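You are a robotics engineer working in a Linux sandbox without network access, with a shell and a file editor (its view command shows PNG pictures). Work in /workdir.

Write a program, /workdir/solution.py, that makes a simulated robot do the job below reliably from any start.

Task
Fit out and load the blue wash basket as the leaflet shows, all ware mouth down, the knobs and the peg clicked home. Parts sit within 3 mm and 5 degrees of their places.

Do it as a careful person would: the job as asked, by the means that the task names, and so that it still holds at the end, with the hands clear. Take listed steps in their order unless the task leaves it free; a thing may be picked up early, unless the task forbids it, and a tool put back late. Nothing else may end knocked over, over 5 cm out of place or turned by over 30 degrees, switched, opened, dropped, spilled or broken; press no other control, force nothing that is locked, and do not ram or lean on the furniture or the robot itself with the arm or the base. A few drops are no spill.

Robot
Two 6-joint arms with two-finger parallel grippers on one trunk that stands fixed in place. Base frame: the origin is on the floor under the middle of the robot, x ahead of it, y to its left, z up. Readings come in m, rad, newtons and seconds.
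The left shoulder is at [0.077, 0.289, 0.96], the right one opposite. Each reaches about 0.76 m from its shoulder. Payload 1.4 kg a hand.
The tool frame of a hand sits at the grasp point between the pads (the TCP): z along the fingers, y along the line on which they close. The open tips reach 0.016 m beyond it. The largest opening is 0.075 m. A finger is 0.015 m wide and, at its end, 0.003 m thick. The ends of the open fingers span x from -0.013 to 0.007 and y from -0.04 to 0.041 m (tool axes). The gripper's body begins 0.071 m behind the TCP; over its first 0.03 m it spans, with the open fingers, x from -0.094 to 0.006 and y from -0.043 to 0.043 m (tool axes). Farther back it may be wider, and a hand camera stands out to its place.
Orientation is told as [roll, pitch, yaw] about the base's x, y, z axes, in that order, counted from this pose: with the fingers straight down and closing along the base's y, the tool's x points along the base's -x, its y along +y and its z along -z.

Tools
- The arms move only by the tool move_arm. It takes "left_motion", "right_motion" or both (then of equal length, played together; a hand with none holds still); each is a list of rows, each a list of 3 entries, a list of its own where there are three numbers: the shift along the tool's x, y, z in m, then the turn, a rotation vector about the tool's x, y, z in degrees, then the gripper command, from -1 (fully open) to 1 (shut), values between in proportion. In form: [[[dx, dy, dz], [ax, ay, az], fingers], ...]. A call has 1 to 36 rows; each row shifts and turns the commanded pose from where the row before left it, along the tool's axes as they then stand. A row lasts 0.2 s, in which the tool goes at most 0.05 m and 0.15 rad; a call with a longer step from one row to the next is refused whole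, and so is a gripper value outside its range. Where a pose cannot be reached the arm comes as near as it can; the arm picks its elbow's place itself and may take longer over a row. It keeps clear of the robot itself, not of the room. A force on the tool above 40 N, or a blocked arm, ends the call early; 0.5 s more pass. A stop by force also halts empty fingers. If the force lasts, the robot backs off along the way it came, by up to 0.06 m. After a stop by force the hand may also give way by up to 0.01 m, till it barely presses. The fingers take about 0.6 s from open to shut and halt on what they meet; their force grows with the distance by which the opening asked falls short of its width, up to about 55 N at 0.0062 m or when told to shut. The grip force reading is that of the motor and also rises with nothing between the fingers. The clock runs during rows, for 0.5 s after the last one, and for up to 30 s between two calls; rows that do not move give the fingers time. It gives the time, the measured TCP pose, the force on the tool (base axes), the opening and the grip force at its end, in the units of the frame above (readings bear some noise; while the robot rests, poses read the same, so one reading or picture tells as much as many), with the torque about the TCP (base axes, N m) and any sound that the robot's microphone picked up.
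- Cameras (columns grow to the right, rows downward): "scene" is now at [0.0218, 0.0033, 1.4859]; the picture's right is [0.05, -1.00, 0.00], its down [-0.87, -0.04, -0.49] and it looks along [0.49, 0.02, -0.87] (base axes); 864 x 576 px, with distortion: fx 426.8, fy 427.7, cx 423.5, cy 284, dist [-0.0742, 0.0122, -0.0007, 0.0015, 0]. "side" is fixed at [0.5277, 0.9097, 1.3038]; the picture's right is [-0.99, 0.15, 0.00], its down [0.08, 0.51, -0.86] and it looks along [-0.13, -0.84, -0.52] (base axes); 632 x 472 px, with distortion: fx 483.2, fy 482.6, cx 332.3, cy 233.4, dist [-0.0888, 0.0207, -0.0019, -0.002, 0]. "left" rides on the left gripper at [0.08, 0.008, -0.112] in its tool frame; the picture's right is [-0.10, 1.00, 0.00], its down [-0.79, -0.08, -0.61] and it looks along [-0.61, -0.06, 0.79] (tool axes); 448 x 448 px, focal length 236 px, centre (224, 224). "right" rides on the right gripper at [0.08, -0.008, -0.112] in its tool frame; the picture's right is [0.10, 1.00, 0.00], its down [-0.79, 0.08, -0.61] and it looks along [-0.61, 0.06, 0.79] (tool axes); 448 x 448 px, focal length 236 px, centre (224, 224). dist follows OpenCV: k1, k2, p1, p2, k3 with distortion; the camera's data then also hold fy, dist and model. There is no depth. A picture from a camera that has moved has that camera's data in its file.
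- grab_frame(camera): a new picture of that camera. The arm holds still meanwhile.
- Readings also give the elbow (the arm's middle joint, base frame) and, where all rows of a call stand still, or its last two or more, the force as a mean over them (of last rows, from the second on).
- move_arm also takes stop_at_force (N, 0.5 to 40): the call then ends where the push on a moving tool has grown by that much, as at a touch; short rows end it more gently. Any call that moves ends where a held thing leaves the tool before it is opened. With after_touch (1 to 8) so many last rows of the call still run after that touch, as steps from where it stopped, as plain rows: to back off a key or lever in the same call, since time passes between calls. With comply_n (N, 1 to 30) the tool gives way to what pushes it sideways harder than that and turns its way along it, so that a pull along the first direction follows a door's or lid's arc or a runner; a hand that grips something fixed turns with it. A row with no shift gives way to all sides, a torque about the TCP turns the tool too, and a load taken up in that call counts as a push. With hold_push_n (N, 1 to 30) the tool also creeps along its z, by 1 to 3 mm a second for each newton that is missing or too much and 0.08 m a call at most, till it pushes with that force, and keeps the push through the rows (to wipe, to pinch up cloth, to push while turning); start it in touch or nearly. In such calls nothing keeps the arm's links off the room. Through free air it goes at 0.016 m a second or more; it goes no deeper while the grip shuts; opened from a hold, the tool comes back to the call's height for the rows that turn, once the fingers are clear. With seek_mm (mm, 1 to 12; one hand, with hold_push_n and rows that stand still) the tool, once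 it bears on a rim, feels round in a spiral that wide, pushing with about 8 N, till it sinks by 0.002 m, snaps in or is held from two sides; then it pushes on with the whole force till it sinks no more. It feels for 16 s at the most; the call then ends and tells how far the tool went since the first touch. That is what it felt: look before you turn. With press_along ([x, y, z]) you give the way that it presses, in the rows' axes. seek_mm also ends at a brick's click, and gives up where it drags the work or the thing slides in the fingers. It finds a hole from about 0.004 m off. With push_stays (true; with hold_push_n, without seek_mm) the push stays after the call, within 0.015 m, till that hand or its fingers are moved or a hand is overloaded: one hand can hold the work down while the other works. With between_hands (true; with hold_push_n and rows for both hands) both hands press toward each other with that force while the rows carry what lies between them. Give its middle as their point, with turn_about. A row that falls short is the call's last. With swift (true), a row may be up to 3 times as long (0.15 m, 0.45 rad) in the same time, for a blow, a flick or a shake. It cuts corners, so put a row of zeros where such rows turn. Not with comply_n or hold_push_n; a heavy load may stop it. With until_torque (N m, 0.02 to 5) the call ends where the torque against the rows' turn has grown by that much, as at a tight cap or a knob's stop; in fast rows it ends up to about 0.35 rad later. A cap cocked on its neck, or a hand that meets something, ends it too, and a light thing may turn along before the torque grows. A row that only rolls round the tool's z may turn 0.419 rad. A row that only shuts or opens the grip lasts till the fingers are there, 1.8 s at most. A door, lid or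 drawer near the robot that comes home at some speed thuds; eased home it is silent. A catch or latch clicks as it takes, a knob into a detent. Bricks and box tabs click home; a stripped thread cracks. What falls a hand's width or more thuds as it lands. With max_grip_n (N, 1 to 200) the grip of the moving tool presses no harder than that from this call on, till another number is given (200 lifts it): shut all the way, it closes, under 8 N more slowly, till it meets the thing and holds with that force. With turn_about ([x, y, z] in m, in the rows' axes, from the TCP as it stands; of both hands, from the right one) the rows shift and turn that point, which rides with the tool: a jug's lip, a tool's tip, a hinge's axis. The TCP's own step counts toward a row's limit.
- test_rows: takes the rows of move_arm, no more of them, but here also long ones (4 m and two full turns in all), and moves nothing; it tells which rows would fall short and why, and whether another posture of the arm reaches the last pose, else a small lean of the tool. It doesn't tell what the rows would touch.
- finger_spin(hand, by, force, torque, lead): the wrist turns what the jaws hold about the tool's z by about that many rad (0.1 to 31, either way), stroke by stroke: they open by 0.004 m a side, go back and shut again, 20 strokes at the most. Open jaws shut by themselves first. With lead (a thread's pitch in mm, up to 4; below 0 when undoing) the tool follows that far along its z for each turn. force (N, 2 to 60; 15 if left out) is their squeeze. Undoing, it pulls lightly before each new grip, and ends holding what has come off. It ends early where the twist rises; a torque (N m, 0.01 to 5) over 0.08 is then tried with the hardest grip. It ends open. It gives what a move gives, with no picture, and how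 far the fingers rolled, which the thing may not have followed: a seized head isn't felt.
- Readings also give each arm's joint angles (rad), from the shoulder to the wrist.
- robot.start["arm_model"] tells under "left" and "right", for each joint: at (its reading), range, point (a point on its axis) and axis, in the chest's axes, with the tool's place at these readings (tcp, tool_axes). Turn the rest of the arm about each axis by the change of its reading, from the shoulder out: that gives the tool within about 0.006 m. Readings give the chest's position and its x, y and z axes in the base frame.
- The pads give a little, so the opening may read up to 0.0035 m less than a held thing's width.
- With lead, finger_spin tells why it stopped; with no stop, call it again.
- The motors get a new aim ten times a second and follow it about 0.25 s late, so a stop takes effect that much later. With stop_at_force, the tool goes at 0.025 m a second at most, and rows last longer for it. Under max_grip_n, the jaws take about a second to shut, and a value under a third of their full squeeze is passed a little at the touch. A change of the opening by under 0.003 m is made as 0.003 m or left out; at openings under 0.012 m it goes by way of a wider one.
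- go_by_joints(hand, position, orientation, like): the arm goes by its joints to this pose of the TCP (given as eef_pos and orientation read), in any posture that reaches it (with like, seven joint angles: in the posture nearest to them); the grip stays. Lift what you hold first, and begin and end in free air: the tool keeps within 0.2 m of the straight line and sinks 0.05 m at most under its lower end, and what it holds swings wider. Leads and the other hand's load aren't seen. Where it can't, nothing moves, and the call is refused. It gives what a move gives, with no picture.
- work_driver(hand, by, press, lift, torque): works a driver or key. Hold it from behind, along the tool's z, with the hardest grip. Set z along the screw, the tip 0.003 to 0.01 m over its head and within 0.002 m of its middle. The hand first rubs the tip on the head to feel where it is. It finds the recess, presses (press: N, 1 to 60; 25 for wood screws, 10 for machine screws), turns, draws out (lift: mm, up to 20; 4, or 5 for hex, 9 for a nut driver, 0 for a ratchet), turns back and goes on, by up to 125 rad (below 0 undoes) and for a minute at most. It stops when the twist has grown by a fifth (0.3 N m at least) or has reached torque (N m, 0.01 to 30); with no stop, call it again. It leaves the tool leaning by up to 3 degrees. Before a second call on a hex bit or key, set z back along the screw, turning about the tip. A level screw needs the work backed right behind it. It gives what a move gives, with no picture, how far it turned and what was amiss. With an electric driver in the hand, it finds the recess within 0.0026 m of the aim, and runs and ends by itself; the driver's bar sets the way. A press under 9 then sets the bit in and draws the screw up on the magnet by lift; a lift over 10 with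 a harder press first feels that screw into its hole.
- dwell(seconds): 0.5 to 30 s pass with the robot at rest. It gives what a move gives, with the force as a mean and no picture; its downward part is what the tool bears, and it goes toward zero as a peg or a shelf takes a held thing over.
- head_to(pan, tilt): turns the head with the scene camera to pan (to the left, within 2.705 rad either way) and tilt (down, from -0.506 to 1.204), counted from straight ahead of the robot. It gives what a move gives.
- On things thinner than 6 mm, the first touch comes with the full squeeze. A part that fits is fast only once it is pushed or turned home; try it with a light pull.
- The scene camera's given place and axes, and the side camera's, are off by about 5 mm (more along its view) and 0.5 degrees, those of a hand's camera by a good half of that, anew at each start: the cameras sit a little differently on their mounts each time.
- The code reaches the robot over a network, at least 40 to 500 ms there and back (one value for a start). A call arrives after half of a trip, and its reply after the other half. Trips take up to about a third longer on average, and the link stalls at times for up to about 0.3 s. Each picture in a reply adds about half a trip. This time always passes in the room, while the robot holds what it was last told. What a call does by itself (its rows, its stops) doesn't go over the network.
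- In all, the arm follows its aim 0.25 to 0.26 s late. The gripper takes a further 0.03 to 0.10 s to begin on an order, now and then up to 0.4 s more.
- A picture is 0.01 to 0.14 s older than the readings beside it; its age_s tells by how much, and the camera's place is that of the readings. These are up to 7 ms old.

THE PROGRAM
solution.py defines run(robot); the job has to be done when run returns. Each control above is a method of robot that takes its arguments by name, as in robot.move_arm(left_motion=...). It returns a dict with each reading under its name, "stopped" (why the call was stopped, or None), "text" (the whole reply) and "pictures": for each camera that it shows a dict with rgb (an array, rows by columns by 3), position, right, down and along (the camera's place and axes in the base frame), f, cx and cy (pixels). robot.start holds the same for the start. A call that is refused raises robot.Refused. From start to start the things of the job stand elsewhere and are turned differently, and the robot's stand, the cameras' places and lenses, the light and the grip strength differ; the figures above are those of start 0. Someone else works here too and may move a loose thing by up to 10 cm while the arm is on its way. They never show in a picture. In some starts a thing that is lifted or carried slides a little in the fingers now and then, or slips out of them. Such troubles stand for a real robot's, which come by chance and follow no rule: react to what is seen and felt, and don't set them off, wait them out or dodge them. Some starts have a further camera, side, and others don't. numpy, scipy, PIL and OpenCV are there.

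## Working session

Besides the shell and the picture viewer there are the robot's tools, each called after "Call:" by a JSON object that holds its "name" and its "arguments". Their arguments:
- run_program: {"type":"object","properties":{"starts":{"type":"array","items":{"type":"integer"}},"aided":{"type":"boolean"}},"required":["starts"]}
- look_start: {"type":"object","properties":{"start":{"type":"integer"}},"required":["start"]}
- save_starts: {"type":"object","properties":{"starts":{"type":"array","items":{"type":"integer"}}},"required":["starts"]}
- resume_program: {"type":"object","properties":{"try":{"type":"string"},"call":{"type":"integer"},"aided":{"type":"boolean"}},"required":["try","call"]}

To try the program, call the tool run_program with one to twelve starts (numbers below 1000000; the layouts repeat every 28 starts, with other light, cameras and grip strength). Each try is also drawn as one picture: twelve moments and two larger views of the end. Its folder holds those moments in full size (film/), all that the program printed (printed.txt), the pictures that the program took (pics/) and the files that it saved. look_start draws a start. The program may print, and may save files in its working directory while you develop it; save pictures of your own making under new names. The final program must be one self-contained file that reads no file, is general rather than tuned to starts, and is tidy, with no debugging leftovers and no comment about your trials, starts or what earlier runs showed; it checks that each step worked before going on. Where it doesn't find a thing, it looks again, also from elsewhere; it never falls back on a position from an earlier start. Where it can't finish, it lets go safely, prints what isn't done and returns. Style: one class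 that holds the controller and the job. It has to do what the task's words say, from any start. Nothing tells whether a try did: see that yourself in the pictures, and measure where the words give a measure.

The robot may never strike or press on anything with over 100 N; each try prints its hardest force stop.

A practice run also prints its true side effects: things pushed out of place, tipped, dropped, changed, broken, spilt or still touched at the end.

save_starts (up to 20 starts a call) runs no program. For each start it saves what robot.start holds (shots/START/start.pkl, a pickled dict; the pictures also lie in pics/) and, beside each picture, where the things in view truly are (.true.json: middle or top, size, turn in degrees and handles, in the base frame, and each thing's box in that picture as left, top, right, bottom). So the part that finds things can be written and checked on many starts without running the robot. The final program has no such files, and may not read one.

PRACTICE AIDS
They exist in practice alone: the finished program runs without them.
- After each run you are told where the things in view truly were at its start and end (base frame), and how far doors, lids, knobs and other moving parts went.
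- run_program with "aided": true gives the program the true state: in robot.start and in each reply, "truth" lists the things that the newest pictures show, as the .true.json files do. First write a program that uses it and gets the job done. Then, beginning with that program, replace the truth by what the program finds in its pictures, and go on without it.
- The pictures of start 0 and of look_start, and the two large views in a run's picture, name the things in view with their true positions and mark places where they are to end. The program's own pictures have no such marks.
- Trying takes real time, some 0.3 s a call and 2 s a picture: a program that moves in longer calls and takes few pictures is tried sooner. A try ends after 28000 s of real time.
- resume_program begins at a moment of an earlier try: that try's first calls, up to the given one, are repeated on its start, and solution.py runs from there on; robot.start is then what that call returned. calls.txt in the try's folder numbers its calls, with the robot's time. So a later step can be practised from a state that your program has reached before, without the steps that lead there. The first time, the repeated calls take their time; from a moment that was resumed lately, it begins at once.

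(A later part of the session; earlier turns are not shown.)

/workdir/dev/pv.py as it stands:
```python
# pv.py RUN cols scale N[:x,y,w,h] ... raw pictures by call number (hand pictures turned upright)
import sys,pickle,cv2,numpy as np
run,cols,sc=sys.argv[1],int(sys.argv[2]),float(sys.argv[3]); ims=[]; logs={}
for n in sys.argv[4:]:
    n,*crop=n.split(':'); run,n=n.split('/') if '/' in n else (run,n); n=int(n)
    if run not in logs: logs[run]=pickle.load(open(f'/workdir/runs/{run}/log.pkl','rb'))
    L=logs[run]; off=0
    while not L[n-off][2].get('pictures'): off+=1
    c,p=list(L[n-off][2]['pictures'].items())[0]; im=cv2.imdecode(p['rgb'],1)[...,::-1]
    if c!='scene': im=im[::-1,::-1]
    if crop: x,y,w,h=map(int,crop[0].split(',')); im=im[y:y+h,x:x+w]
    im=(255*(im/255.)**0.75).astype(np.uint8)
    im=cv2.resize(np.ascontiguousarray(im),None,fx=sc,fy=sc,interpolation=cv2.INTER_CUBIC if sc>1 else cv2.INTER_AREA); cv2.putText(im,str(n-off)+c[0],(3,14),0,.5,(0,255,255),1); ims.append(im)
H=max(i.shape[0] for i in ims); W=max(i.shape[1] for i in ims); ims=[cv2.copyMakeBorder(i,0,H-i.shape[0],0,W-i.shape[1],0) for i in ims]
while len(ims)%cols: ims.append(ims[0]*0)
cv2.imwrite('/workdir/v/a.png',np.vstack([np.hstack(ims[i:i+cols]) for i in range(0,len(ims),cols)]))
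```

```bash
cd /workdir; cat src/h_look.py; cat dev/tail.py
```

```text
    # ------------------------------------------------------------ looking

    def look(self, hand):
        """A picture from a hand, placed by the calibrated arm, with the fingers masked out."""
        arm = self.arms[hand]
        view = make_view(self.robot.grab_frame(camera=hand)["pictures"][hand])
        self.take_joints(hand, inverse(hand, view.T @ inv(CAMERA_IN_TOOL[hand])))
        view.valid[300:] = 0
        view.T, fingers = arm.mount, finger_hulls(self.opening(hand))
        if len(arm.mounts) < 7 and self.opening(hand) > 0.07:
            fit = fit_edges(view, contrast(view, "dark"), lambda T: outline(view, fingers, T, 3),
                            np.eye(4), doubt(0.006, 1e-5), [24, 16, 10, 5, 3, 2], strong=8)
            if fit.score > 0.5:
                arm.mounts.append(arm.mount[:3, 3] - fit.T[:3, 3])
                view.T = arm.mount = pose(np.median(arm.mounts, axis=0), arm.mount[:3, :3])
        view = without(view, fingers, np.eye(4), 2)
        view.T, view.hand, view.doubt, other = self.tool(hand) @ arm.mount, hand, NO_DOUBT, OTHER[hand]
        view = without(view, finger_hulls(self.opening(other)), self.tool(other), 2)
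        return without_spheres(view, self.other_arm(hand)[FINGER_SPHERES:])

    def watch(self, hand, part):
        """A picture of a part at the basket from aside, by the hand that is idle; None if the basket is not made out."""
        arm, point = self.arms[hand], self.pose_of(part)[:3, 3]
        if arm.watching is not None and np.linalg.norm(point - arm.watching) < 0.05:
            view = self.look(hand)
        else:
            self.set_fingers(hand, FULL_OPENING)
            view = self.look_at(hand, 0.6 * point + 0.4 * self.basket()[:3, 3], 0.26 if part.kind.round else 0.31,
                                0, 22, part, aside=True)
            arm.watching = point
        fit = self.match_basket(view)
        if fit is None:
            arm.watching = None
            return None
        if np.linalg.norm((fit.T - self.basket())[:3, 3]) > 0.012 and self.sight_basket(view):
            fit.T = self.basket()
        view.T = self.basket() @ inv(fit.T) @ view.T
        return view

    def look_at(self, hand, point, away, yaw=0.0, tilt=0.0, part=None, aside=False):
        """Brings a hand's camera to a clear view of the point, as near to the wished one as it can, and looks.

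        A view from aside leaves the other hand where it is, and crosses that hand's line of sight.
        """
        azimuth, choices, other = np.arctan2(point[1] - 0.3 * SIDE[hand], point[0] - 0.06), [], OTHER[hand]
        screens = self.standing(part) + [(hand_shape(self.opening(other)), self.tool(other))]
        sight = unit(point - (self.tool(other) @ self.arms[other].mount)[:3, 3])
        for more_yaw, lean, farther in product((0, 20, -20, 45, -45, 70, -70, 95, -95), (-10, 0, 10, 20, 30, 38),
                                               (1, 1.2, 1.5, 2)):
            turn = tool_axes(azimuth + rad(yaw + more_yaw), rad(lean))
            eye = point - turn @ [-0.39, 0, 0.92] * away * farther
            T = pose(eye - turn @ self.arms[hand].mount[:3, 3], turn)
            cost = 0.4 * self.posture_cost(hand, T) + abs(more_yaw) / 30 + abs(lean - tilt) / 15 + 4 * (farther - 1)
            if part and cost < np.inf:
                cost += 8 * hidden(eye, apply(self.pose_of(part), part.kind.surface) + 0.003 * UP, screens).mean()
            choices.append((cost + aside * 4 * (sight @ unit(point - eye)) ** 2, T))

        def clear(T):
            spheres = self.spheres(hand, [T], self.opening(hand), self.held(hand))
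            return (gaps(spheres, self.obstacles(self.held(hand)))[0] > (0.02 if self.arms[hand].looks > 1 else 0.04)
                    and (not aside or sphere_gaps(spheres, self.other_arm(hand))[0] > ARM_GAP + 0.02))

        for T in islice((T for cost, T in sorted(choices, key=lambda choice: choice[0]) if cost < np.inf and clear(T)), 6):
            if self.travel(hand, T) or self.reply["stopped"]:
                break
        return self.look(hand)

    def match_basket(self, view):
        """The basket's fit in a hand's view, or None."""
        B, solids = self.basket(), self.things()
        fit = fit_basket(view, B, doubt(0.004, 0.012), solids)
        if self.arms[view.hand].looks < 2 or fit.rim < 0.45 or fit.stray > 0.004:
            other = fit_basket(view, B, doubt(0.02, 0.08), solids, coarse=True)
            fit = other if other.score + other.rim - 9 * other.stray > fit.score + fit.rim - 9 * fit.stray + 0.05 else fit
        if not (fit.score + fit.rim > 0.55 and fit.rim > 0.25 and fit.count > 30 and fit.stray < 0.012):
            fit = Record(T=B, information=np.zeros((6, 6)))
        for grid in self.placed(GRID):
            lid = fit_part(view, GRID, fit.T @ grid.T, doubt(0.004, 0.012), 11, self.things(grid))
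            if lid.score > 0.6 and lid.count > 60:
                information = np.linalg.inv(moved_doubt(lid.covariance + doubt(0.0004, 0.002), grid.T))
                step = np.linalg.solve(fit.information + information, information @ to_vector(inv(fit.T) @ lid.T @ inv(grid.T)))
                fit = Record(T=fit.T @ to_pose(step), information=fit.information + information)
        view.doubt = np.linalg.inv(fit.information + np.linalg.inv(doubt(0.004, 0.012)))
        return fit if fit.information.any() else None

    def sight_basket(self, view):
        """Fits the basket in a hand's view and updates the arm's calibration and the basket's place by it."""
        hand, B, fit = view.hand, self.basket(), self.match_basket(view)
        arm = self.arms[hand]
        if fit is None:
            return False
        jump = to_vector(inv(B) @ fit.T)[[0, 1, 5]]
        if arm.looks > 3 or arm.looks and np.linalg.norm(jump[:2]) > 0.015:
            self.covariance[18:, 18:] += np.diag(np.square([0.0002, 0.0002, 0.001]) + 0.3 * jump[[1, 0, 2]] ** 2 + 0.3 * jump**2)
        seen = inv(self.tool(hand)) @ fit.T

        def misfit(state):
            return to_vector(inv(self.modelled_pose(hand, arm.q, state)) @ self.basket(state) @ inv(seen))

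        noise = moved_doubt(np.linalg.inv(fit.information + np.eye(6)), seen) + LOOK_NOISE
        state = self.state
        for _ in range(3):
            error = misfit(state)
            H = np.array([misfit(state + 1e-5 * e) - error for e in np.eye(21)]).T / 1e-5
            gain = self.covariance @ H.T @ np.linalg.inv(H @ self.covariance @ H.T + noise)
            state = self.state - gain @ (error + H @ (self.state - state))
        self.state, self.covariance = state, self.covariance - gain @ H @ self.covariance
        arm.local = to_pose(LOOK_NOISE @ np.linalg.solve(noise, misfit(state)))
        arm.looks += 1
        view.T = self.tool(hand) @ arm.mount
        return True

    def sight_part(self, view, part, more_doubt, arm_doubt=NO_DOUBT):
        """Fits a part near where it is thought to be, and corrects its pose, and that of an arm that holds it, by that."""
        T, noise = self.pose_of(part), arm_doubt
        if part.frame not in ("table", view.hand):
            noise = noise + moved_doubt(view.doubt, inv(T) @ self.basket()) + doubt(0.0004, 0.002)
        if part.frame == view.hand and part.width < 0.01:
            loose = NO_DOUBT
        elif part.frame in SIDE:
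            loose = doubt([0.006, 0.0005, 0.006], [0.01, 0.12, 0.01], part.T)
        elif part.frame == "basket" and part.kind not in WARE:
            loose = doubt([0.001, 0.001, 0.006], [0.01, 0.08, 0.01])
        else:
            loose = doubt([0.012, 0.012, 0], [0, 0, 0.12], T)
        fit = track_part(view, part.kind, T, part.covariance + more_doubt + noise, loose, self.standing(part))
        if fit.score < 0.35:
            return False
        pull, own = np.linalg.solve(fit.prior, to_vector(inv(T) @ fit.T)), fit.prior - noise
        step = own @ pull
        part.T = part.T @ to_pose(step)
        part.covariance = own - own @ np.linalg.solve(fit.prior + np.linalg.inv(fit.information + np.eye(6)), own)
        if part.frame in SIDE:
            part.covariance += doubt(0.4 * np.linalg.norm(step[:3]), 0.3 * np.linalg.norm(step[3:]))
            self.arms[part.frame].local = self.arms[part.frame].local @ part.T @ to_pose(arm_doubt @ pull) @ inv(part.T)
        return True

    def refit_held(self, view, part, tilts):
        """Finds which of those tilts a part has swung to in the fingers."""
        tool, fits = self.tool(part.frame), []
        for tilt in tilts:
            held = pose(part.T[:3, 3], ry(rad(tilt - grip_tilt(inv(part.T)))) @ part.T[:3, :3])
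            fits.append(fit_part(view, part.kind, tool @ held, doubt([0.002, 0.0005, 0.002], [0.02, 0.1, 0.02], held), 11,
                                 self.standing(part)))
        best = max(fits, key=lambda fit: fit.score * np.sqrt(fit.count) * (grip_tilt(inv(fit.T) @ tool) < tilts[0] + 4))
        _say('   R', [(round(grip_tilt(inv(f.T) @ self.tool(part.frame))), float(round(f.score, 2)), int(f.count)) for f in fits])
        part.T, part.covariance = inv(tool) @ best.T, best.covariance + doubt(0.0005, 0.02)
        _say('  swung', round(grip_tilt(inv(part.T))), part.T[:3, 3] * 1e3)

    def scene_views(self):
        """Views of the table from the head, with both hands out of the way."""
        for hand in SIDE:
            self.park(hand)
        for pan, tilt in ((0.1, 1.0), (-0.3, 0.95), (0.45, 0.95)):
            self.robot.head_to(pan=pan, tilt=tilt)
            yield make_view(self.robot.grab_frame(camera="scene")["pictures"]["scene"])

    def hand_views(self):
        """Views of the table from the hands, for what the head cannot see."""
        for hand, x, y in (("right", -0.15, 0), ("right", 0.03, -0.05), ("right", -0.08, 0.22), ("left", -0.08, 0.28),
                           ("left", -0.1, 0.55), ("left", 0.05, 0.55)):
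            yield self.look_at(hand, apply(self.trays[0][1], [x, y, 0]), 0.3)

    def on_table(self, points):
        if not self.trays:
            return (np.abs(points[..., 0] - self.basket()[0, 3]) < 0.27) & (np.abs(points[..., 1] - 0.08) < 0.6)
        x, y = (points - self.trays[0][1][:3, 3])[..., :2].T
        return (x > -0.265) & (x < np.where(y > 0.45, 0.2, 0.125)) & (y > -0.27) & (y < 0.85)

    def collect(self, view, kind, allowed, fallen=False):
        """Adds the parts of that kind that are missed and show in the view. Tells whether all are known now."""
        def unseen(points):
            return allowed(points) & (distance(points, [(KNOB.form, T) for T in self.mirages]) > 0.01)

        while len(self.of_kind(kind)) < len(kind.places):
            fits = find_part(view, kind, attitudes(kind, fallen), self.support, 0, unseen, self.standing(), fallen)
            if not fits or fits[0].rank < (0.33 if kind is KNOB else 0.15):
                return False
            T = fits[0].T
            part = Record(number=next(self.numbers), kind=kind, place=None, stagings=0, tried=[], clicked=False, fallen=False, dropped=False,
                          examined=not fallen and kind is not KNOB)
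            self.set_pose(part, self.at_rest(part, T) if part.examined else T)
            part.covariance = doubt([0.005, 0.005, 0.001], [0.003, 0.003, 0.03], T)
            self.parts.append(part)
        return True

    def at_rest(self, part, T):
        """The pose T made level, and set on the surface under it."""
        return pose([*T[:2, 3], self.support(T[:3, 3]) + resting_height(part.kind, np.eye(3))], rz(yaw_of(T)))

    def of_kind(self, kind):
        return [part for part in self.parts if part.kind is kind]

    def placed(self, *kinds):
        return [part for part in self.parts if part.kind in kinds and part.place is not None]

    def survey(self):
        """Finds the basket, the parts and the trays that these stand on."""
        def by_the_ware(points):
            return np.linalg.norm(points[:, :2] - np.mean([T[:2, 3] for T in ware], axis=0), axis=1) < 0.145

        B = None
        for view in self.scene_views():
            B = find_basket(view) if B is None else B
            if B is None:
                continue
            self.state[18:] = [*B[:2, 3], yaw_of(B)]
            found = [self.collect(view, kind, self.on_table) for kind in (TASTING_CUP, MILK_POT, *DIVIDERS, GRID)]
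            ware = [self.pose_of(part) for part in self.parts if part.kind in WARE]
            if len(ware) >= 4:
                found.append(self.collect(view, SAUCE_POT, by_the_ware))
                self.place_trays()
                found += [self.collect(view, KNOB, self.on_table), self.collect(view, PEG, self.on_table, True)]
                if all(found):
                    break
        return len(self.trays) == 2

    def place_trays(self):
        """The ware stands in three rows of three on its tray, and the dividers side by side in their rack."""
        ware = np.array([self.pose_of(part)[:3, 3] for part in self.parts if part.kind in WARE])
        steps = (ware[:, None] - ware).reshape(-1, 3)
        steps = steps[np.abs(np.linalg.norm(steps, axis=1) - WARE_PITCH) < 0.012]
        turn = rz(np.median(wrap(np.arctan2(steps[:, 1], steps[:, 0]), np.pi / 2)) if len(steps) else 0)
        middle = turn @ np.median(ware @ turn, axis=0)
        self.trays = [(WARE_TRAY, pose([*middle[:2], TABLE], turn))]
        self.bounds = [STAND, (BACKDROP, pose([*middle[:2], TABLE]))]
        plates = [self.pose_of(part) for part in self.parts if part.kind in DIVIDERS]
        if plates:
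            turn = rz(np.median([wrap(yaw_of(T) + np.pi / 2, np.pi) for T in plates]))
            self.trays.append((RACK_TRAY, pose([*np.mean([T[:2, 3] for T in plates], axis=0), TABLE], turn)))
        self.fixtures = [(PEG_HOLDER, self.trays[0][1] @ pose(HOLDER_PLACE))] + [(RAILS, T) for _, T in self.trays[1:]]

    def locate_holder(self):
        top = shifted(self.fixtures[0][1], HOLDER_TOP * UP)
        clearness, middle = find_ring(self.look_at("right", top[:3, 3], 0.17), top, 0.014)
        _say(' holder', clearness, (middle - top[:3, 3]) * 1e3)
        if clearness > 20:
            self.fixtures[0] = (PEG_HOLDER, pose(middle - HOLDER_TOP * UP))

    def search(self, kind):
        """Looks for the missed parts of that kind, from the head and then from the hands."""
        return any(self.collect(view, kind, self.on_table, fallen=True)
                   for view in chain(self.scene_views(), self.hand_views()))

    def find_basket_again(self, hand):
        """Looks for the basket after it was not where it was thought to be."""
        for view in self.scene_views():
            B = find_basket(view, self.basket())
            if B is not None:
                self.move_basket_estimate(B)
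                if self.sight_basket(self.look_at(OTHER[hand] if self.held(hand) else hand, B[:3, 3], 0.27)):
                    return True
        return False

    def move_basket_estimate(self, B):
        self.state[18:] = [*B[:2, 3], yaw_of(B)]
        self.covariance[18:, 18:] += np.diag(np.square([0.01, 0.01, 0.05]))

    def calibrate(self, hand):
        """Learns how an arm's readings are off, from views of the basket in different postures."""
        self.set_fingers(hand, FULL_OPENING)
        for yaw, tilt in ((0, 15), (60, 0), (-60, 10), (0, -5), (0, 32), (30, 10), (-30, 20)):
            view = self.look_at(hand, self.basket()[:3, 3] + 0.02 * UP, 0.27, yaw, tilt)
            if not self.sight_basket(view):
                self.find_basket_again(hand)
            if self.arms[hand].looks >= 5:
                return True
        return self.arms[hand].looks >= 3

    def align_with_head(self, hand):
        """Shifts a freshly calibrated arm's frame onto the head's, in case the basket was moved meanwhile."""
        B = find_basket(next(self.scene_views()), self.basket())
        shift = np.zeros(2) if B is None else (B - self.basket())[:2, 3]
        if np.linalg.norm(shift) > 0.006:
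            self.errors(hand)[1][:2] += shift
            self.state[18:20] += shift
            self.calibrate(hand)

    def examine(self, part):
        """Looks at a part from two sides to settle where and how it lies. Forgets it if it is not there."""
        kind, point = part.kind, self.pose_of(part)[:3, 3]
        hand = "left" if point[1] > 0.03 else "right"
        self.set_fingers(hand, FULL_OPENING)
        away = 0.14 + 2 * np.abs(kind.corners).max() ** 1.2
        views = [self.look_at(hand, point, away, yaw, 0, part) for yaw in (-40, 40)]
        solids, best = self.standing(part), (0.9, None)
        for lift, (first, second) in product((0, 0.013, 0.038, 0.025, 0.055, 0.072), (views, views[::-1])):
            if first is views[0] and (best[0] > 1.6 or lift and distance(point[None], solids)[0] > away / 3):
                break
            fits = find_part(first, kind, any_attitudes(kind, self.pose_of(part)), self.support, lift,
                             lambda points: np.linalg.norm((points - point)[:, :2], axis=1) < 0.06 + lift / 2, solids, True)
            for fit in fits + [fit_part(first, kind, self.pose_of(part), doubt(0.004, 0.1), 11, solids)] * (not lift):
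                other = fit_part(second, kind, fit.T, fit.covariance + 3 * LOOK_NOISE, 11, solids)
                fit = fit_part(first, kind, other.T, other.covariance + 3 * LOOK_NOISE, 5, solids)
                gap = distance(apply(other.T, kind.surface), self.obstacles(part)).min()
                score = (sum(f.score * colour_share(view, kind, f) * min(1, f.count / 20) for view, f in ((first, fit), (second, other)))
                         + 0.04 * (other.T[2, 2] > 0.97 and kind is not PEG) - 0.5 * (not -0.007 < gap < 0.013))
                best = (score, other) if score > best[0] else best
        part.note = '%.2f lift %.0f' % (best[0], lift * 1e3)
        if best[1] is None:
            self.parts.remove(part)
            self.mirages += [pose(point)] * (not part.tried)
            return False
        T, part.covariance, part.examined = best[1].T, best[1].covariance, True
        if T[2, 2] > 0.98 and abs(self.at_rest(part, T)[2, 3] - T[2, 3]) < 0.005:
            T = self.at_rest(part, T)
            part.covariance = doubt([0.002, 0.002, 0.0005], [0.008, 0.008, 0.02])
        if kind is KNOB and T[2, 2] > 0.9:
            hole = sum(find_ring(view, T @ pose(0.009 * UP), 0.002)[0] for view in views)
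            part.note += ' hole %.0f' % hole
            T = T @ pose(turn=rx(np.pi * (hole > 16)))
        self.set_pose(part, T)
        for other in self.neighbours(part, 0.13):
            sighted = [self.sight_part(view, other, doubt([0.003, 0.003, 0], 0, other.T)) for view in views]
            other.examined = any(sighted) or not part.dropped
        part.dropped = False
        return True

    def neighbours(self, part, within):
        return [other for other in self.parts if other.frame == "table" and other.examined and other is not part
                and np.linalg.norm((other.T - self.pose_of(part))[:3, 3]) < within]


# ================= development only
import pickle, time, io, base64, zlib, traceback
np.set_printoptions(precision=1, suppress=True, linewidth=200)
_TRUTH = {}; _G = globals(); _N = [0]; _LOG = []; _CLOCK = [0]; _SAVE = _G.get('_SAVE', True)
_IDS = {id(k): ('k', i) for i, k in enumerate(STEPS)}
_IDS.update({id(T): ('p', i, n) for i, k in enumerate(STEPS) for n, T in enumerate(k.places)})
class _P(pickle.Pickler):
    def persistent_id(self, o): return _IDS.get(id(o))
class _U(pickle.Unpickler):
    def persistent_load(self, p): return STEPS[p[1]] if p[0] == 'k' else STEPS[p[1]].places[p[2]]
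def _dump(j):
    b = io.BytesIO(); d = {k: v for k, v in vars(j).items() if k not in ('robot', 'numbers', 'prepare', 'do_step')}
    d['reply'] = {k: v for k, v in d['reply'].items() if k not in ('pictures', 'truth', 'arm_model')}; _P(b).dump(d); return b.getvalue()
_OUT = open('dbg.txt', 'w') if _SAVE else None
def _say(*a): print('%d|%.0f' % (_N[0], _CLOCK[0]), *a, flush=True, file=_OUT)
class _Robot:
    def __init__(s, r): s.r = r; s.start = r.start; s.Refused = r.Refused; _LOG.append(('start', {}, {k: v for k, v in r.start.items() if k != 'pictures'}))
    def __getattr__(s, name):
        def call(**kw):
            _N[0] += 1; r = getattr(s.r, name)(**kw); _CLOCK[0] = r.get('clock', _CLOCK[0]); q = dict(r)
            q['pictures'] = {c: {k: (cv2.imencode('.png', v)[1] if k == 'rgb' else v) for k, v in p.items()} for c, p in (r.get('pictures') or {}).items()} if _SAVE else {}
            _LOG.append((name, kw, q))
            if _N[0] > _G.get('_CAP', 900) + _G.get('_CALL', 0): raise RuntimeError('cap')
            if q['pictures'] and r.get('truth'): _TRUTH.update({t['name']: t for t in r['truth']}, all=r['truth'])
            if r.get('stopped'): _say('  STOP', r['stopped'][:110])
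            for line in r.get('text', '').split('\n'):
                if any(w in line.lower() for w in ('heard', 'out of reach')): _say('  SOUND', line[-110:])
            return r
        return call
def _overlay(view, fit, tag):
    if not _SAVE or not hasattr(fit, 'pixels'): return
    im = cv2.resize(view.rgb.clip(0, 255).astype(np.uint8), None, fx=2, fy=2, interpolation=cv2.INTER_CUBIC)
    for p, f in zip(fit.pixels, fit.found): cv2.circle(im, tuple(int(x) for x in np.round((p * 2 + .5) * 16)), 10, (255, 255, 0) if f > .4 else (255, 0, 255), -1, cv2.LINE_AA, 4)
    if im.shape[0] == 896: im = im[:640][::-1, ::-1]
    cv2.imwrite('o%04d_%s.jpg' % (_N[0], tag), np.ascontiguousarray(im[..., ::-1]), [1, 85])
_last = {}
def _keep(name):
    f = _G[name]
    def g(*a, **k): _last[name] = r = f(*a, **k); return r
    _G[name] = g
_keep('fit_basket'); _keep('track_part')
def _mm(A, B): v = to_vector(inv(A) @ B); return '%s%s' % (A[:3, :3] @ v[:3] * 1e3, np.degrees(A[:3, :3] @ v[3:]))
def _where(T): return '%s ax%s' % (np.round(T[:3, 3] * 1e3).astype(int), np.round(T[:3, 2] * 100).astype(int))
def _wrap(name, before=None, after=None):
    f = getattr(BasketLoader, name)
    def g(self, *a, **k):
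        m = before(self, *a, **k) if before else None; r = f(self, *a, **k)
        if after: after(self, r, m, *a, **k)
        return r
    setattr(BasketLoader, name, g)
_wrap('sight_basket', lambda j, v, *a, **k: inv(j.tool(v.hand)) @ j.basket(), lambda j, r, m, v, *a, **k: (
    _say('   B', v.hand[0], r, '%.2f %.2f n%d' % (_last['fit_basket'].score, _last['fit_basket'].rim, _last['fit_basket'].count), _mm(j.basket() @ inv(m), j.tool(v.hand))),
    (not r or _last['fit_basket'].score < .45) and _overlay(v, _last['fit_basket'], 'B' + v.hand[0])))
_wrap('sight_part', lambda j, v, p, *a, **k: j.pose_of(p), lambda j, r, m, v, p, *a, **k: (
    _say('   P', v.hand[0], p.kind.name[:5], p.frame, r, '%.2f n%d s%.1f' % (_last['track_part'].score, _last['track_part'].count, getattr(_last['track_part'], 'swell', 9)), _mm(m, j.pose_of(p))), _overlay(v, _last['track_part'], 'P' + v.hand[0])))
_wrap('survey', None, lambda j, r, m: (_say('survey', r, _where(j.basket()), round(np.degrees(j.state[20])), len(j.parts)), [_say('  ', p.kind.name, _where(j.pose_of(p))) for p in j.parts if p.kind in (PEG, KNOB, GRID)]))
_wrap('calibrate', None, lambda j, r, m, h: _say('calibrate', h, r, np.degrees(j.errors(h)[0]), j.errors(h)[1] * 1e3, (j.arms[h].mount - CAMERA_IN_TOOL[h])[:3, 3] * 1e3))
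_wrap('drag_basket', None, lambda j, r, m, h, route: _say('drag', r, len(route), _where(j.basket()), round(np.degrees(j.state[20])), 'goal', _where(route[-1])))
_wrap('examine', lambda j, p: time.process_time(), lambda j, r, m, p: _say(' examine', p.kind.name, r, _where(j.pose_of(p)), '' if p.kind.round else 'x%s' % np.round(j.pose_of(p)[:3, 0] * 100).astype(int), getattr(p, 'note', ''), 't%.0f' % (time.process_time() - m)))
_wrap('search', None, lambda j, r, m, k: _say(' search', k.name, r, [_where(j.pose_of(p)) for p in j.of_kind(k) if p.place is None]))
_wrap('plan', lambda j, *a, **k: time.process_time(), lambda j, r, m, *a, **k: _say('PLAN', None if r is None else '%s %s %s tilt %.0f w%.0f cost %.0f -> %s %s t%.0f' % (
    r.part.kind.name, _where(j.pose_of(r.part)), r.hand, grip_tilt(r.grip), r.width * 1e3, r.cost, 'stage' if r.target.place is None else 'place', _where(j.pose_of(r.target)), time.process_time() - m)))
_wrap('grip', None, lambda j, r, m, mv: _say(' pick', r, 'open %.1f' % (1e3 * j.opening(mv.hand)), 'F %.0f' % j.reply[mv.hand + '_finger_force']))
_wrap('watch', None, lambda j, r, m, h, p: (_say('   W', h[0], r is not None, '%.2f %.2f n%d' % (_last['fit_basket'].score, _last['fit_basket'].rim, _last['fit_basket'].count))))
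_wrap('press', None, lambda j, r, m, h, T, p, f: _say('   Push %.0f' % f[-1], r, _mm(T, j.tool(h)), 'z%.1f' % (1e3 * (j.tool(h)[2, 3] - TABLE)), np.array(j.reply[h + '_wrist_force'])))
_wrap('creep', lambda j, *a: _N[0], lambda j, r, m, h, T, p: _say('   C', r, _N[0] - m, (apply(j.tool(h), p) - apply(T, p)) * 1e3, 'yaw %.1f' % np.degrees(yaw_of(j.tool(h) @ inv(T))), np.array(j.reply[h + '_wrist_force'])))
_wrap('observe', None, lambda j, r, m, mv, *a, **k: _say('   O', bool(r), (j.offsets(mv) * 1e3).round(1).tolist()))
_wrap('set_aside', None, lambda j, r, m, mv: _say(' set_aside', j.held(mv.hand) is None))
_wrap('put', None, lambda j, r, m, mv: _say(' put', r))
_wrap('glide', None, lambda j, r, m, h, T, *a, **k: _say('    g', r, _mm(T, j.tool(h)), 'z%.1f' % (1e3 * (j.tool(h)[2, 3] - TABLE)), np.array(j.reply[h + '_wrist_force'])))
def _true(j, p, place):
    B = _TRUTH.get('wash basket'); c = [t for t in _TRUTH.get('all', []) if p.kind.name.split()[-1] in t['name'] and p.kind.name.split()[0] in t['name']]
    if not B or not c: return ''
    yaw = j.state[20] + wrap(rad(B['yaw']) - j.state[20], np.pi / 2); F = pose([*B['centre'][:2], TABLE], rz(yaw)) @ pose([0, .01, 0])
    return 'TRUE %s' % (min((apply(inv(F), t['centre']) - place[:3, 3] for t in c), key=np.linalg.norm) * 1e3)
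_wrap('check_place', None, lambda j, r, m, p, t, *a: _say('CHECK', p.kind.name, r, 'click' if p.clicked else (p.T - t)[:3, 3] * 1e3, _true(j, p, t)))
_wrap('sync', None, lambda j, r, m, h: _say('    g sync', h, j.arms[h].synced, _mm(j.arms[h].command, j.read_pose(h))))
_wrap('find_basket_again', None, lambda j, r, m, h: _say(' refind', r, _where(j.basket()), round(np.degrees(j.state[20]))))
def _check(j, r, m, *a, **k):
    if _SAVE: open('st%04d.pkl' % _N[0], 'wb').write(_dump(j))
_wrap('fit_one', None, _check); _wrap('prepare', None, _check)
def run(robot):
    t = time.process_time(); robot = _Robot(robot)
    try:
        if '_STATE' in _G:
            j = BasketLoader.__new__(BasketLoader); vars(j).update(_U(io.BytesIO(zlib.decompress(base64.b64decode(_STATE)))).load())
            j.robot, j.numbers, j.prepare, _N[0] = robot, count(1000), lambda: True, _CALL
        else: j = BasketLoader(robot)
        step = j.do_step
        def do_step(k):
            if '_ONLY' in _G and k.name[:2] not in _ONLY: return True
            r = step(k); _say('STEP', k.name, r)
            return True if '_INJECT' in _G else r or k in PUSH_FITS
        j.do_step = do_step
        if '_HOOK' in _G: _HOOK(j)
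        _G['_J'] = j; j.run()
    except Exception as e: str(e) != 'cap' and print(traceback.format_exc()[-500:]); _say(traceback.format_exc()[-600:] if str(e) != 'cap' else 'CAP')
    finally:
        if _SAVE: pickle.dump(_LOG, open('log.pkl', 'wb'))
    print('cpu %.0f calls %d' % (time.process_time() - t, _N[0]))
# drop injection: _INJECT = {kind prefix: (first row, last row)}, each part at most once
if '_INJECT' in _G:
    _DROP = {}; _RNG = [None]
    def _arm_drop(j, r, m, mv):
        span = _INJECT.get(mv.part.kind.name[:2])
        if _RNG[0] is None: _RNG[0] = np.random.default_rng(int(abs(j.state[18]) * 1e6))
        _DROP.clear()
        if r and span and len(mv.part.tried) == 1 and not getattr(mv.part, 'injected', False) and _RNG[0].random() < span[2] and _INJECT.get('n', 99) > 0:
            mv.part.injected = True; _INJECT['n'] = _INJECT.get('n', 99) - 1
            _DROP.update(hand=mv.hand, width=j.opening(mv.hand), rows=int(_RNG[0].integers(4, 8) if _RNG[0].random() < .45 else _RNG[0].integers(span[0], span[1])))
    _wrap('grip', None, _arm_drop)
    def _move_arm(s, **kw):
        plain = _Robot.__getattr__(s, 'move_arm'); key = _DROP.get('hand', '') + '_motion'
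        if key not in kw: return plain(**kw)
        rows, k = kw[key], _DROP['rows']; _DROP['rows'] -= len(rows)
        if k >= len(rows): return plain(**kw)
        g = 1 - 2 * (_DROP['width'] + 0.007) / FULL_OPENING; still = [[0, 0, 0], [0, 0, 0]]; _DROP.clear(); _say('  INJECT row', k, 'of', len(rows))
        rows = rows[:k] + [[*r[:2], g] for r in (rows[k:] + [still] * 3)[:3]]
        plain(**{key: rows[-36:]}); r = plain(**{key: [still + [1.0]] * 3}); r['stopped'] = 'injected: the held thing left the tool'
        return r
    _Robot.move_arm = _move_arm
_wrap('meeting', None, lambda j, r, m, mv: _say(' meeting', r and (_where(r[0]), round(np.degrees(yaw_of(r[0]))), round(grip_tilt(r[1])), (r[1][:3, 3] * 1e3).round())))
_wrap('hand_over', None, lambda j, r, m, mv: _say(' hand_over', r, 'open %.1f' % (1e3 * j.opening(mv.hand))))
```

```bash
cd /workdir; cat dev/v.sh dev/show.sh dev/ed.py dev/st.py; W=150 dev/v.sh 026_start170 150 430 '    g|   P|   B' | cut -c1-150 | head -150
```

```text
#!/bin/bash
# v.sh run from to [exclude]
/workdir/dev/show.sh $1 $2 $3 v "${4:-   g }" | sed 's/^\([0-9]*\)|[0-9]*/\1/; s/True/T/; s/ ax\[0 0 100\]//g; s/ divider//' | cut -c1-${W:-95}
#!/bin/bash
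# show.sh run [from to [v]]
f=/workdir/runs/$1/dbg.txt
if [ -n "$4" ]; then awk -F'|' -v a=$2 -v b=$3 '$1>=a && $1<=b' $f | grep -v "${5:-zzzz}" | sed 's/  */ /g; s/\[ /[/g; s/ \]/]/g' | cut -c1-120
else awk -F'|' -v a=${2:-0} -v b=${3:-99999} '$1>=a && $1<=b' $f | grep -v '   g \|   C \|   S \|   R \|   B \|   P \|   W \|   O \|calibr\|survey\|^[0-9|]*    [kgp]\|pick True\|put True' | sed 's/ax\[  0   0 100\]//g; s/  */ /g; s/\[ /[/g; s/ \]/]/g; s/|[0-9]*//; s/ divider//; s/ t[0-9]*$//' | cut -c1-110; fi
def sub(p,*pairs):
    p='/workdir/src/'+p; s=open(p).read()
    for a,b in zip(pairs[::2],pairs[1::2]):
        if isinstance(a,tuple):
            i=s.index(a[0]); k=s.index(a[1],i) if a[1] else len(s); s=s[:i]+b+s[k:]
        else:
            assert a in s,(p,a); s=s.replace(a,b)
    open(p,'w').write(s)
# load(run, call) -> (module namespace, job) from a checkpoint with the current sources
import glob, pickle, io, sys, os
import numpy as np
np.set_printoptions(precision=3, suppress=True, linewidth=160)
M = {}
exec(compile(''.join(open(f).read() for f in sorted(glob.glob('/workdir/src/[a-z]_*.py'))), 'src', 'exec'), M)
M['_say'] = lambda *a: None
globals().update({k: v for k, v in M.items() if not k.startswith('__')})
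class _U(pickle.Unpickler):
    def persistent_load(self, p): return STEPS[p[1]] if p[0] == 'k' else STEPS[p[1]].places[p[2]]
def load(run, call):
    n = max(int(f[-8:-4]) for f in glob.glob(f'/workdir/runs/{run}/st*.pkl') if int(f[-8:-4]) <= call)
    j = BasketLoader.__new__(BasketLoader); vars(j).update(_U(open(f'/workdir/runs/{run}/st{n:04d}.pkl', 'rb')).load()); j.numbers = count(1000)
    return j
151 g T [2.2 -1. 2.3][-0.5 -0.5 0.1] z76.7 [0.5 -0.3 -0.3]
151 set_aside T
156 P l lower table T 0.74 n116 s-0.2 [-1.9 -1.1 0.1][0.1 0.1 0.1]
156 P l lower table T 0.77 n127 s-0.4 [-1.1 1. -0.1][0.2 -0. -0.]
156 examine lower T [454 351 749] ax[-1 -99 -14] x[100 -1 -1] 1.89 lift 13 t8
156 PLAN lower [454 351 749] ax[-1 -99 -14] left tilt nan w38 cost 11 -> place [468 136 766] t0
159 P l lower table T 0.91 n152 s-0.1 [0.5 -1.2 0.4][-0.4 0.1 -0.]
160 g T [-0.5 -0. 0.1][-0.1 0.1 -0.1] z44.3 [0.4 0.3 0.8]
161 g T [-0.5 0.6 -0.7][-0. 0.2 0.1] z21.6 [0.2 0.1 -0.1]
162 pick T open 37.5 F 17
163 g T [0.7 0.2 0.][0. -0.1 0.] z71.5 [0.5 0. -1.]
164 P l lower left T 0.78 n115 s-0.4 [0. -0.2 0.2][0.5 0.2 -0.]
164 meeting None
164 hand_over False open 37.5
164 put False
165 g T [0.2 0. 1.][-0. 0.1 0.] z123.1 [0.5 0.2 0.1]
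166 P l lower left T 0.78 n115 s-0.4 [0. 0. -0.1][0.6 0.1 -0.]
168 P l lower left T 0.78 n115 s-0.4 [-0. -0.1 0.2][0. 0.1 -0.]
168 O T [[-2.3, 0.7, 21.7], [-2.3, 0.5, 19.7]]
169 g T [-0.9 -0.2 -0.1][-0.1 0.3 0.] z27.6 [0.2 0.3 0.9]
174 C T 5 [1.3 0. 2.4] yaw 0.1 [0.1 0.6 1.3]
174 put T
176 g T [3.5 -0.5 1.9][0. -0.3 -0.1] z73.2 [-0.9 -0.2 -1.2]
176 set_aside T
181 P l lower table T 0.72 n113 s-0.2 [2.3 -1.3 0.1][0. 0.1 0.1]
181 P l lower table T 0.78 n130 s-0.5 [-0.8 0.9 -0.1][-0. -0. 0.]
181 examine lower T [455 349 750] ax[-1 -99 -13] x[100 -1 0] 1.91 lift 13 t8
181 PLAN lower [455 349 750] ax[-1 -99 -13] left tilt nan w38 cost 14 -> place [468 136 766] t0
184 P l lower table T 0.90 n138 s-0.1 [-1.8 0. 0.4][-0.2 0. -0.3]
185 g T [-0.8 1. 1.1][-0. -0.2 -0.] z44.1 [-0.4 -0.4 0.7]
186 g T [0.6 -0. 0.3][-0.1 0.1 -0.1] z43.3 [-1.4 -0.5 -0.3]
187 g T [1.4 -0.6 2.][0. -0.1 -0.1] z23.2 [0.5 -0.4 2.4]
188 pick T open 37.5 F 16
189 STOP stopped in row 6 (left hand): the held thing left the tool; the commanded pose is now the measured one
189 g False [3.3 -1. 1.5][-0.7 -0.6 0.2] z75.0 [0.8 0.1 0.1]
192 put False
194 g sync left T [-0. 0.5 -0.1][0. 0. 0.1]
198 P l lower table T 0.67 n110 s-0.1 [0.8 7. 0.][0.1 -0.1 7.3]
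198 P l lower table T 0.71 n108 s-0.2 [-1. 1.9 -0.][0.1 -0. 0.]
198 examine lower T [451 357 750] ax[-1 -99 -17] x[100 -1 0] 1.88 lift 13 t9
198 PLAN lower [451 357 750] ax[-1 -99 -17] left tilt nan w38 cost 14 -> place [468 136 766] t0
201 P l lower table T 0.91 n152 s-0.0 [0.4 0.6 0.1][-0.2 0.3 -0.]
202 g T [-0.9 -1.6 -0.7][0. 0. -0.] z43.9 [0.4 0.6 0.7]
203 g T [-0.8 -1.4 -0.7][0. 0.3 -0.] z43.9 [-0.3 1.1 -0.6]
204 g T [-0.3 1. -0.9][-0.2 0.1 -0.2] z43.7 [0.4 1.2 0.]
205 g T [-0.4 -0.2 -0.1][0.1 -0. -0.] z22.8 [-0.3 0.4 0.4]
206 pick T open 37.5 F 16
207 STOP stopped in row 5 (left hand): the held thing left the tool; the commanded pose is now the measured one
207 g False [1.7 0.5 0.8][0. -0.5 -0.1] z72.2 [0.5 0.1 -0.1]
210 put False
212 g sync left T [-0.1 -0.3 -0.2][0. 0. -0.1]
216 P l upper table T 0.91 n162 s-0.2 [0.8 2.5 0.7][0. -0. 0.7]
216 P l upper table T 0.80 n51 s-0.1 [0.3 3.1 0.1][-0. 0. -0.]
216 P l lower table T 0.67 n106 s-0.2 [-2. 1.9 0.][0.2 -0.1 1.2]
216 P l lower table T 0.74 n120 s-0.2 [-0.4 1.6 0.1][0.2 -0.1 -0.1]
216 examine lower T [447 363 750] ax[1 -98 -18] x[100 1 0] 1.91 lift 13 t9
216 PLAN lower [447 363 750] ax[1 -98 -18] left tilt nan w38 cost 15 -> place [468 136 766] t1
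219 P l lower table T 0.83 n131 s-0.1 [2.8 -1.7 1.9][0.3 0.3 0.2]
220 g T [-1.5 0.1 -2.8][-0.2 0.1 -0.1] z42.9 [-0.6 0.5 0.2]
221 g T [1.3 0.2 0.1][-0.2 -0.1 -0.] z45.8 [-0.2 0.4 -0.5]
222 g T [-0. -0.2 1.7][0.1 -0.2 0.2] z47.4 [1.9 -0.2 -1.2]
223 g T [-0.8 0.6 0.6][0.2 -0.1 0.1] z24.7 [0. -0.5 -0.2]
224 pick T open 37.2 F 16
225 g T [-1.4 -0.2 -1.9][-0. 0.4 -0.1] z72.4 [0.2 -0.6 -0.8]
226 P l lower left T 0.64 n93 s-0.1 [0.3 -0.1 -0.7][-0.1 -0.1 -0.3]
226 meeting ('[360 50 920] ax[-66 -38 64]', -60, 31, array([25., -0., 16.]))
228 P l lower left T 0.84 n116 s0.1 [-2.1 1.3 -1.2][0.7 0.3 -0.7]
229 g sync right T [0. 0. 0.][0. 0. 0.]
231 g T [-0.9 -0.6 -1.8][-0.1 0.4 0.] z217.4 [-1.1 -1.2 -0.6]
232 P r lower left T 0.94 n138 s0.1 [-1.1 0.7 -2.6][-0.1 -0.4 -0.1]
233 g T [-0.3 -0.5 -1.2][-0.3 0.2 -0.3] z199.4 [-0.4 -1. 0.2]
234 P r lower left T 0.93 n149 s0.2 [-0.3 1.2 -0.4][0.2 0.1 0.1]
235 g T [-0.3 -1.4 -0.3][-0. -0.1 -0.2] z183.8 [-0.3 -0.9 0.7]
238 g T [0.5 0.1 -0.1][-0.1 0. -0.2] z235.5 [-1.4 -0.4 -0.4]
239 hand_over T open 2.4
241 P r lower right T 0.58 n52 s0.4 [0.1 0.3 0.6][-0.1 -0.2 0.1]
241 B r T 0.62 0.63 n561 [0.1 -1.4 -1.][-0.2 -0. 0.]
244 W l T 0.42 0.59 n416
244 P l lower right T 0.66 n85 s0.2 [-0.2 -1.7 0.2][0. 0. 0.]
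244 O T [[-1.0, -4.8, 50.9], [-0.6, -4.8, 53.2]]
245 g T [0.6 -0.1 3.2][0.3 -0.2 -0.1] z95.1 [-1. -1.3 -0.1]
246 P r lower right T 0.63 n61 s0.2 [0.1 0.4 0.4][-0.1 -0.2 -0.]
246 B r T 0.62 0.65 n559 [0.7 -0.1 0.8][-0. -0. -0.1]
247 W l T 0.39 0.56 n383
247 P l lower right T 0.67 n87 s0.3 [-0.1 -0.3 -0.][0.2 0. 0.]
247 O T [[1.5, -0.2, 54.2], [0.9, -0.2, 53.3]]
248 g T [-1.3 -1. -4.3][-0.3 0.3 0.1] z82.3 [-2.6 -1.3 0.]
253 C T 5 [-0.3 0.2 -5.6] yaw 0.2 [0.7 1.1 0.1]
254 P r lower right T 0.43 n19 s0.2 [-0.1 0.1 0.1][-0. -0. -0.]
254 B r T 0.55 0.58 n439 [0.6 -0.1 -0.3][-0. -0.1 0.]
255 W l T 0.42 0.61 n381
255 P l lower right T 0.59 n78 s0.4 [-0. 0.2 -0.1][0.2 0. -0.]
255 O T [[-0.7, -0.0, 25.8], [0.0, -0.0, 26.8]]
256 g T [0.3 1.1 24.3][0.4 -0.3 -0.4] z59.9 [-0.8 -0.3 9.7]
258 g T [0.2 -0.1 0.4][0.2 -0.2 0.1] z93.0 [-1.9 -1.5 0.8]
259 g T [0.1 0. 1.8][0. 0.1 -0.1] z93.4 [-1.4 -1.7 0.4]
260 g T [-0.7 -0.8 -3.6][-0.3 0.4 -0.1] z83.0 [0.9 1.2 -0.2]
263 C T 3 [0.8 0.4 4.8] yaw 0.2 [1.1 -0.1 0.]
264 Push 3 T [-1.3 -1.9 -14.][-0.6 0.4 -0.1] z65.5 [3. 2.3 1.4]
265 P r lower right T 0.74 n25 s0.4 [0. -0. 0.][-0.1 -0. -0.1]
265 B r T 0.52 0.51 n406 [0.8 2.3 0.9][0.1 -0.1 0.1]
266 W l T 0.44 0.58 n389
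266 P l lower right T 0.58 n78 s0.4 [-0. -0. -0.1][-0.1 0. 0.]
266 O T [[-0.6, -0.4, 21.7], [-0.0, -0.4, 25.1]]
267 g T [0.9 1.6 24.5][1.1 0.1 -0.1] z60.1 [-0.5 -1.2 10.4]
269 g T [0.3 0.9 2.6][0.2 -0.2 0.1] z95.2 [-1.2 -1.5 0.3]
270 g T [-0.6 1.1 4.6][0.3 -0.4 0.3] z96.2 [-2.2 -0.7 -0.4]
271 g T [-1.6 -1. -4.][-0.5 0.3 -0.1] z82.5 [0.6 0.8 -0.4]
275 C T 4 [0.2 -0.3 1.8] yaw -0.2 [-1.7 -0.4 0.4]
276 Push 3 T [-1.3 -1.1 -12.2][-0.4 0.5 -0.1] z64.4 [1.7 1.3 1.]
277 P r lower right T 0.78 n27 s0.2 [0.1 -0. -0.][0. -0. 0.]
277 B r T 0.52 0.57 n405 [-0.2 1.8 0.3][0.1 -0.1 0.3]
278 W l T 0.44 0.56 n385
278 P l lower right T 0.61 n79 s0.3 [-0. 0. -0.][-0.2 0. 0.]
278 O T [[-0.4, -0.3, 19.9], [-0.1, -0.3, 24.0]]
279 g T [0.3 2. 25.4][1.2 -0.1 0.] z60.9 [-0.7 -1.1 7.3]
281 g T [-1.1 0.9 -2.][0.5 0.1 0.1] z90.5 [-2.2 -1.6 0.1]
282 g T [2. 0. -0.4][0.2 0.1 -0.] z91.1 [0. -0.5 0.3]
283 P r lower right T 0.59 n51 s0.1 [0.1 0.2 0.2][-0.1 -0.1 0.]
283 B r T 0.57 0.59 n510 [0.5 -1.3 -0.7][-0.1 0.1 -0.1]
284 W l T 0.41 0.60 n400
284 P l lower right T 0.64 n85 s0.3 [-0.3 -0.4 -0.3][-0.2 -0. -0.]
284 O T [[3.2, -0.2, 47.6], [3.0, -0.2, 48.9]]
285 g T [-1.5 -1.2 -4.][-0.5 0.4 -0.] z82.4 [1.9 1.7 -0.5]
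287 C T 2 [0.1 1.5 11.5] yaw 0.0 [-1.5 0. 0.4]
288 Push 3 T [-2.2 -3.4 -7.6][-1. 0.6 -0.4] z78.4 [1.9 1.4 3.6]
289 P r lower right T 0.61 n35 s0.3 [-0.1 -0. 0.][-0. -0.1 -0.1]
289 B r T 0.55 0.57 n458 [0.5 0.9 0.8][0.1 -0. -0.]
290 W l T 0.44 0.63 n414
290 P l lower right T 0.74 n91 s0.3 [-0.1 0.1 -0.3][0.2 -0. -0.]
290 O T [[-0.5, -0.1, 34.9], [-2.2, 0.0, 38.0]]
291 g T [1.7 -0.4 3.3][-0.1 -0.4 0.] z95.8 [-0.7 -0.3 0.7]
292 g T [0.3 -2.3 -3.6][-0.4 0.2 -0.3] z87.9 [0.5 -0.2 -1.]
293 g T [1. 0. 2.8][0. -0.3 0.2] z94.4 [-1.1 0.1 -0.1]
294 g T [-0.5 -0. -2.1][-0.1 0.1 0.] z84.5 [0.3 0.5 -0.2]
299 C T 5 [-0.5 1.9 5.6] yaw 0.1 [0.6 0.3 2.]
300 Push 3 T [-0.3 -2.2 -8.6][-0.7 0.1 -0.2] z71.4 [1.4 2.4 0.1]
301 P r lower right T 0.54 n25 s-0.1 [0.3 0. -0.1][0. 0. 0.1]
301 B r T 0.51 0.55 n407 [2.2 -0.8 0.1][0. -0.1 -0.]
302 W l T 0.43 0.57 n391
302 P l lower right T 0.71 n90 s0.3 [-0.1 0.1 0.1][0.3 -0. -0.1]
302 O T [[0.3, -0.2, 29.1], [-0.1, -0.1, 29.1]]
303 g T [2.1 1.4 25.][0.5 -0.6 -0.3] z60.7 [-0.8 -2. 10.4]
305 g T [-0.9 0.5 -3.4][0.1 -0.1 0.1] z89.3 [0.2 0.5 0.1]
306 g T [-2.3 -0.2 -2.5][-0.3 0.3 0.] z89.3 [1.7 1. 0.8]
307 g T [-1. -1.3 -1.2][-0.2 0.3 -0.1] z90.6 [-0.8 -2. 0.4]
308 g T [-1. -1.4 -2.9][-0.4 0.5 -0.1] z83.8 [-1.4 -0.2 0.1]
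315 C T 7 [1.9 0.3 0.2] yaw 0.1 [3.3 3.2 0.3]
316 Push 3 T [0.6 -0.7 -4.7][-0.4 0. -0.1] z69.2 [1.6 2.3 0.7]
317 P r lower right T 0.51 n17 s0.2 [-0.2 0. 0.1][-0. -0. -0.1]
```

View /workdir/start0/pics/000_scene.png

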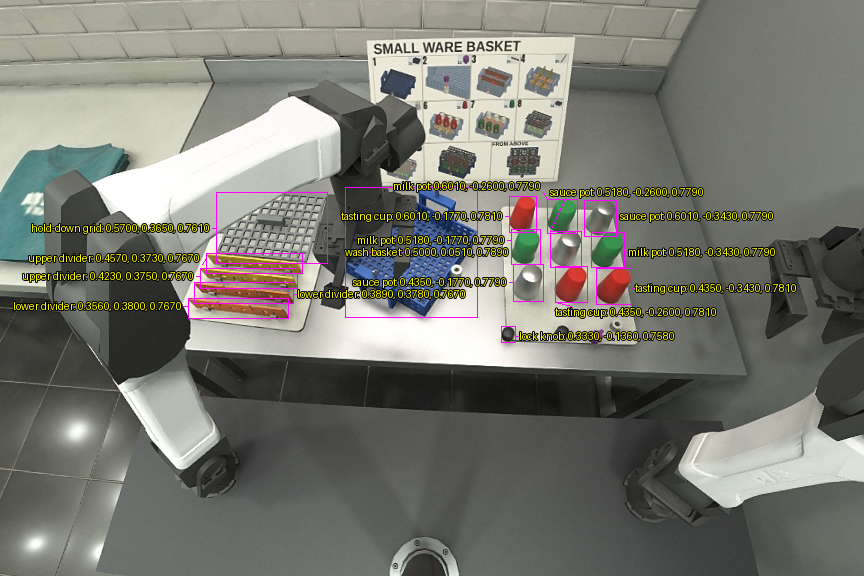

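```bash
cd /workdir; dev/v.sh 026_start171 85 132 'zzz' | head -60; echo; dev/show.sh 026_start174 60 400 | head -60; python3 dev/pv.py 026_start170 3 0.8 254 255 266
```

```text
86 g False [-0.2 0.7 0.][0.2 0. 0.4] z94.2 [0.8 -0.9 -0.7]
89 put False
91 g sync left T [-0.1 -0.5 -0.3][0.1 0. -0.1]
95 P l upper table T 0.84 n116 s-0.3 [-0.6 -2.4 -0.9][0. 0. 0.5]
95 P l upper table T 0.80 n127 s-0.2 [0. 1.4 -0.5][-0. 0. -0.2]
95 P l upper table T 0.54 n79 s0.7 [1.2 -3.3 0.][0. 0. -0.1]
95 P l upper table T 0.56 n88 s1.2 [-0.5 4.2 0.][-0. 0. -0.1]
95 examine lower T [451 350 767] ax[-34 -5 94] x[-4 100 4] 1.78 lift 13 t7
95 PLAN lower [451 350 767] ax[-34 -5 94] left tilt 31 w3 cost 5 -> place [534 28 766] t0
98 P l lower table T 0.77 n157 s-0.6 [1.6 -0.9 -2.4][3.8 0.9 1.4]
99 g T [0.5 -0.1 -0.2][-0.1 -0.3 -0.1] z58.1 [0.4 0.3 -0.1]
100 g T [-0.2 0.6 0.1][0. -0.2 0.3] z37.5 [-0.5 0.5 -0.5]
101 pick T open 2.8 F 49
102 g T [-22.6 0.5 -18.2][-0.2 5.6 -0.1] z68.1 [0.2 0. -6.1]
103 P l lower left False 0.18 n30 s0.2 [0. 0. 0.][0. 0. 0.]
104 STOP stopped in row 36 (left hand): the held thing left the tool; the commanded pose is now
104 SOUND heard: thud
104 put False
105 g T [0.4 -0. 0.5][-0. -0.1 0.] z222.5 [-2.7 0.4 -0.4]
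107 put False
107 set_aside T
109 g sync left T [-0.1 -0.3 0.3][-0. 0. -0.1]
113 examine lower False [511 137 767] x[87 -50 0] 0.90 lift 72 t16
115 g sync right T [0. 0. 0.][0. 0. 0.]
118 search lower T ['[560 203 748] ax[39 -91 -10]', '[542 165 742] ax[-88 -48 0]']
122 P l lower table False 0.01 n4 s-0.2 [0. 0. 0.][0. 0. 0.]
122 P l lower table False 0.01 n2 s0.1 [0. 0. 0.][0. 0. 0.]
122 examine lower T [513 182 768] ax[96 29 -6] x[-30 92 -24] 1.88 lift 25 t22
122 PLAN lower [560 203 748] ax[39 -91 -10] left tilt nan w38 cost 17 -> place [534 28 766] t0
125 P l lower table False 0.01 n4 s-0.1 [0. 0. 0.][0. 0. 0.]
125 pick False open 51.6 F 0
130 examine lower False [560 203 748] ax[39 -91 -10] x[92 39 3] 0.90 lift 72 t11

66 INJECT row 1 of 36
68 put False
71 put False
71 set_aside True
77 examine lower True [418 426 767] x[-3 100 0] 1.66 lift 13
77 PLAN lower [451 427 766] left tilt -0 w3 cost 1 -> place [489 95 766]
85 INJECT row 0 of 36
87 put False
90 put False
90 set_aside True
96 examine lower True [452 426 767] x[-3 100 0] 1.46 lift 72
96 PLAN lower [418 427 767] left tilt 10 w3 cost 1 -> place [489 95 766]
123 Push 3 True [-1.9 0.8 -4.9][0.1 0.3 0.1] z76.4 [1.2 -1. 0.6]
134 CHECK lower True [-0.1 0.4 1.7] TRUE [-0.8 0.5 0.5]
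134 PLAN lower [452 426 767] left tilt 10 w3 cost 1 -> place [425 96 766]
159 Push 3 True [-1.2 0.5 -5.1][0.1 0.2 -0.] z74.8 [0.8 -2. -0.8]
170 CHECK lower True [-0. 0.2 1.4] TRUE [0.4 0.5 0.5]
170 STEP lower True
170 PLAN upper [486 429 766] left tilt -0 w3 cost 3 -> place [459 127 766]
178 INJECT row 1 of 30
180 put False
183 put False
183 set_aside True
189 examine upper True [486 427 767] x[-3 100 0] 1.81 lift 13
189 PLAN upper [519 430 765] left tilt -0 w3 cost 3 -> place [459 127 766]
196 INJECT row 4 of 6
201 put False
207 examine upper True [522 434 766] ax[-36 -7 93] x[-5 100 6] 1.93 lift 13
207 PLAN upper [486 428 767] left tilt -10 w3 cost 3 -> place [459 127 766]
232 Push 3 True [-1.1 0.1 -9.3][0.5 0.3 0.] z70.9 [-0.7 0.5 -0.1]
243 CHECK upper True [-0.7 -0.1 0.7] TRUE [-0.7 -0.6 0.5]
243 PLAN upper [522 434 766] ax[-36 -7 93] left tilt -10 w3 cost 4 -> place [457 63 766]
281 CHECK upper True [-0.5 -0. 1.8] TRUE [0.3 0.6 0.5]
281 STEP upper True
```

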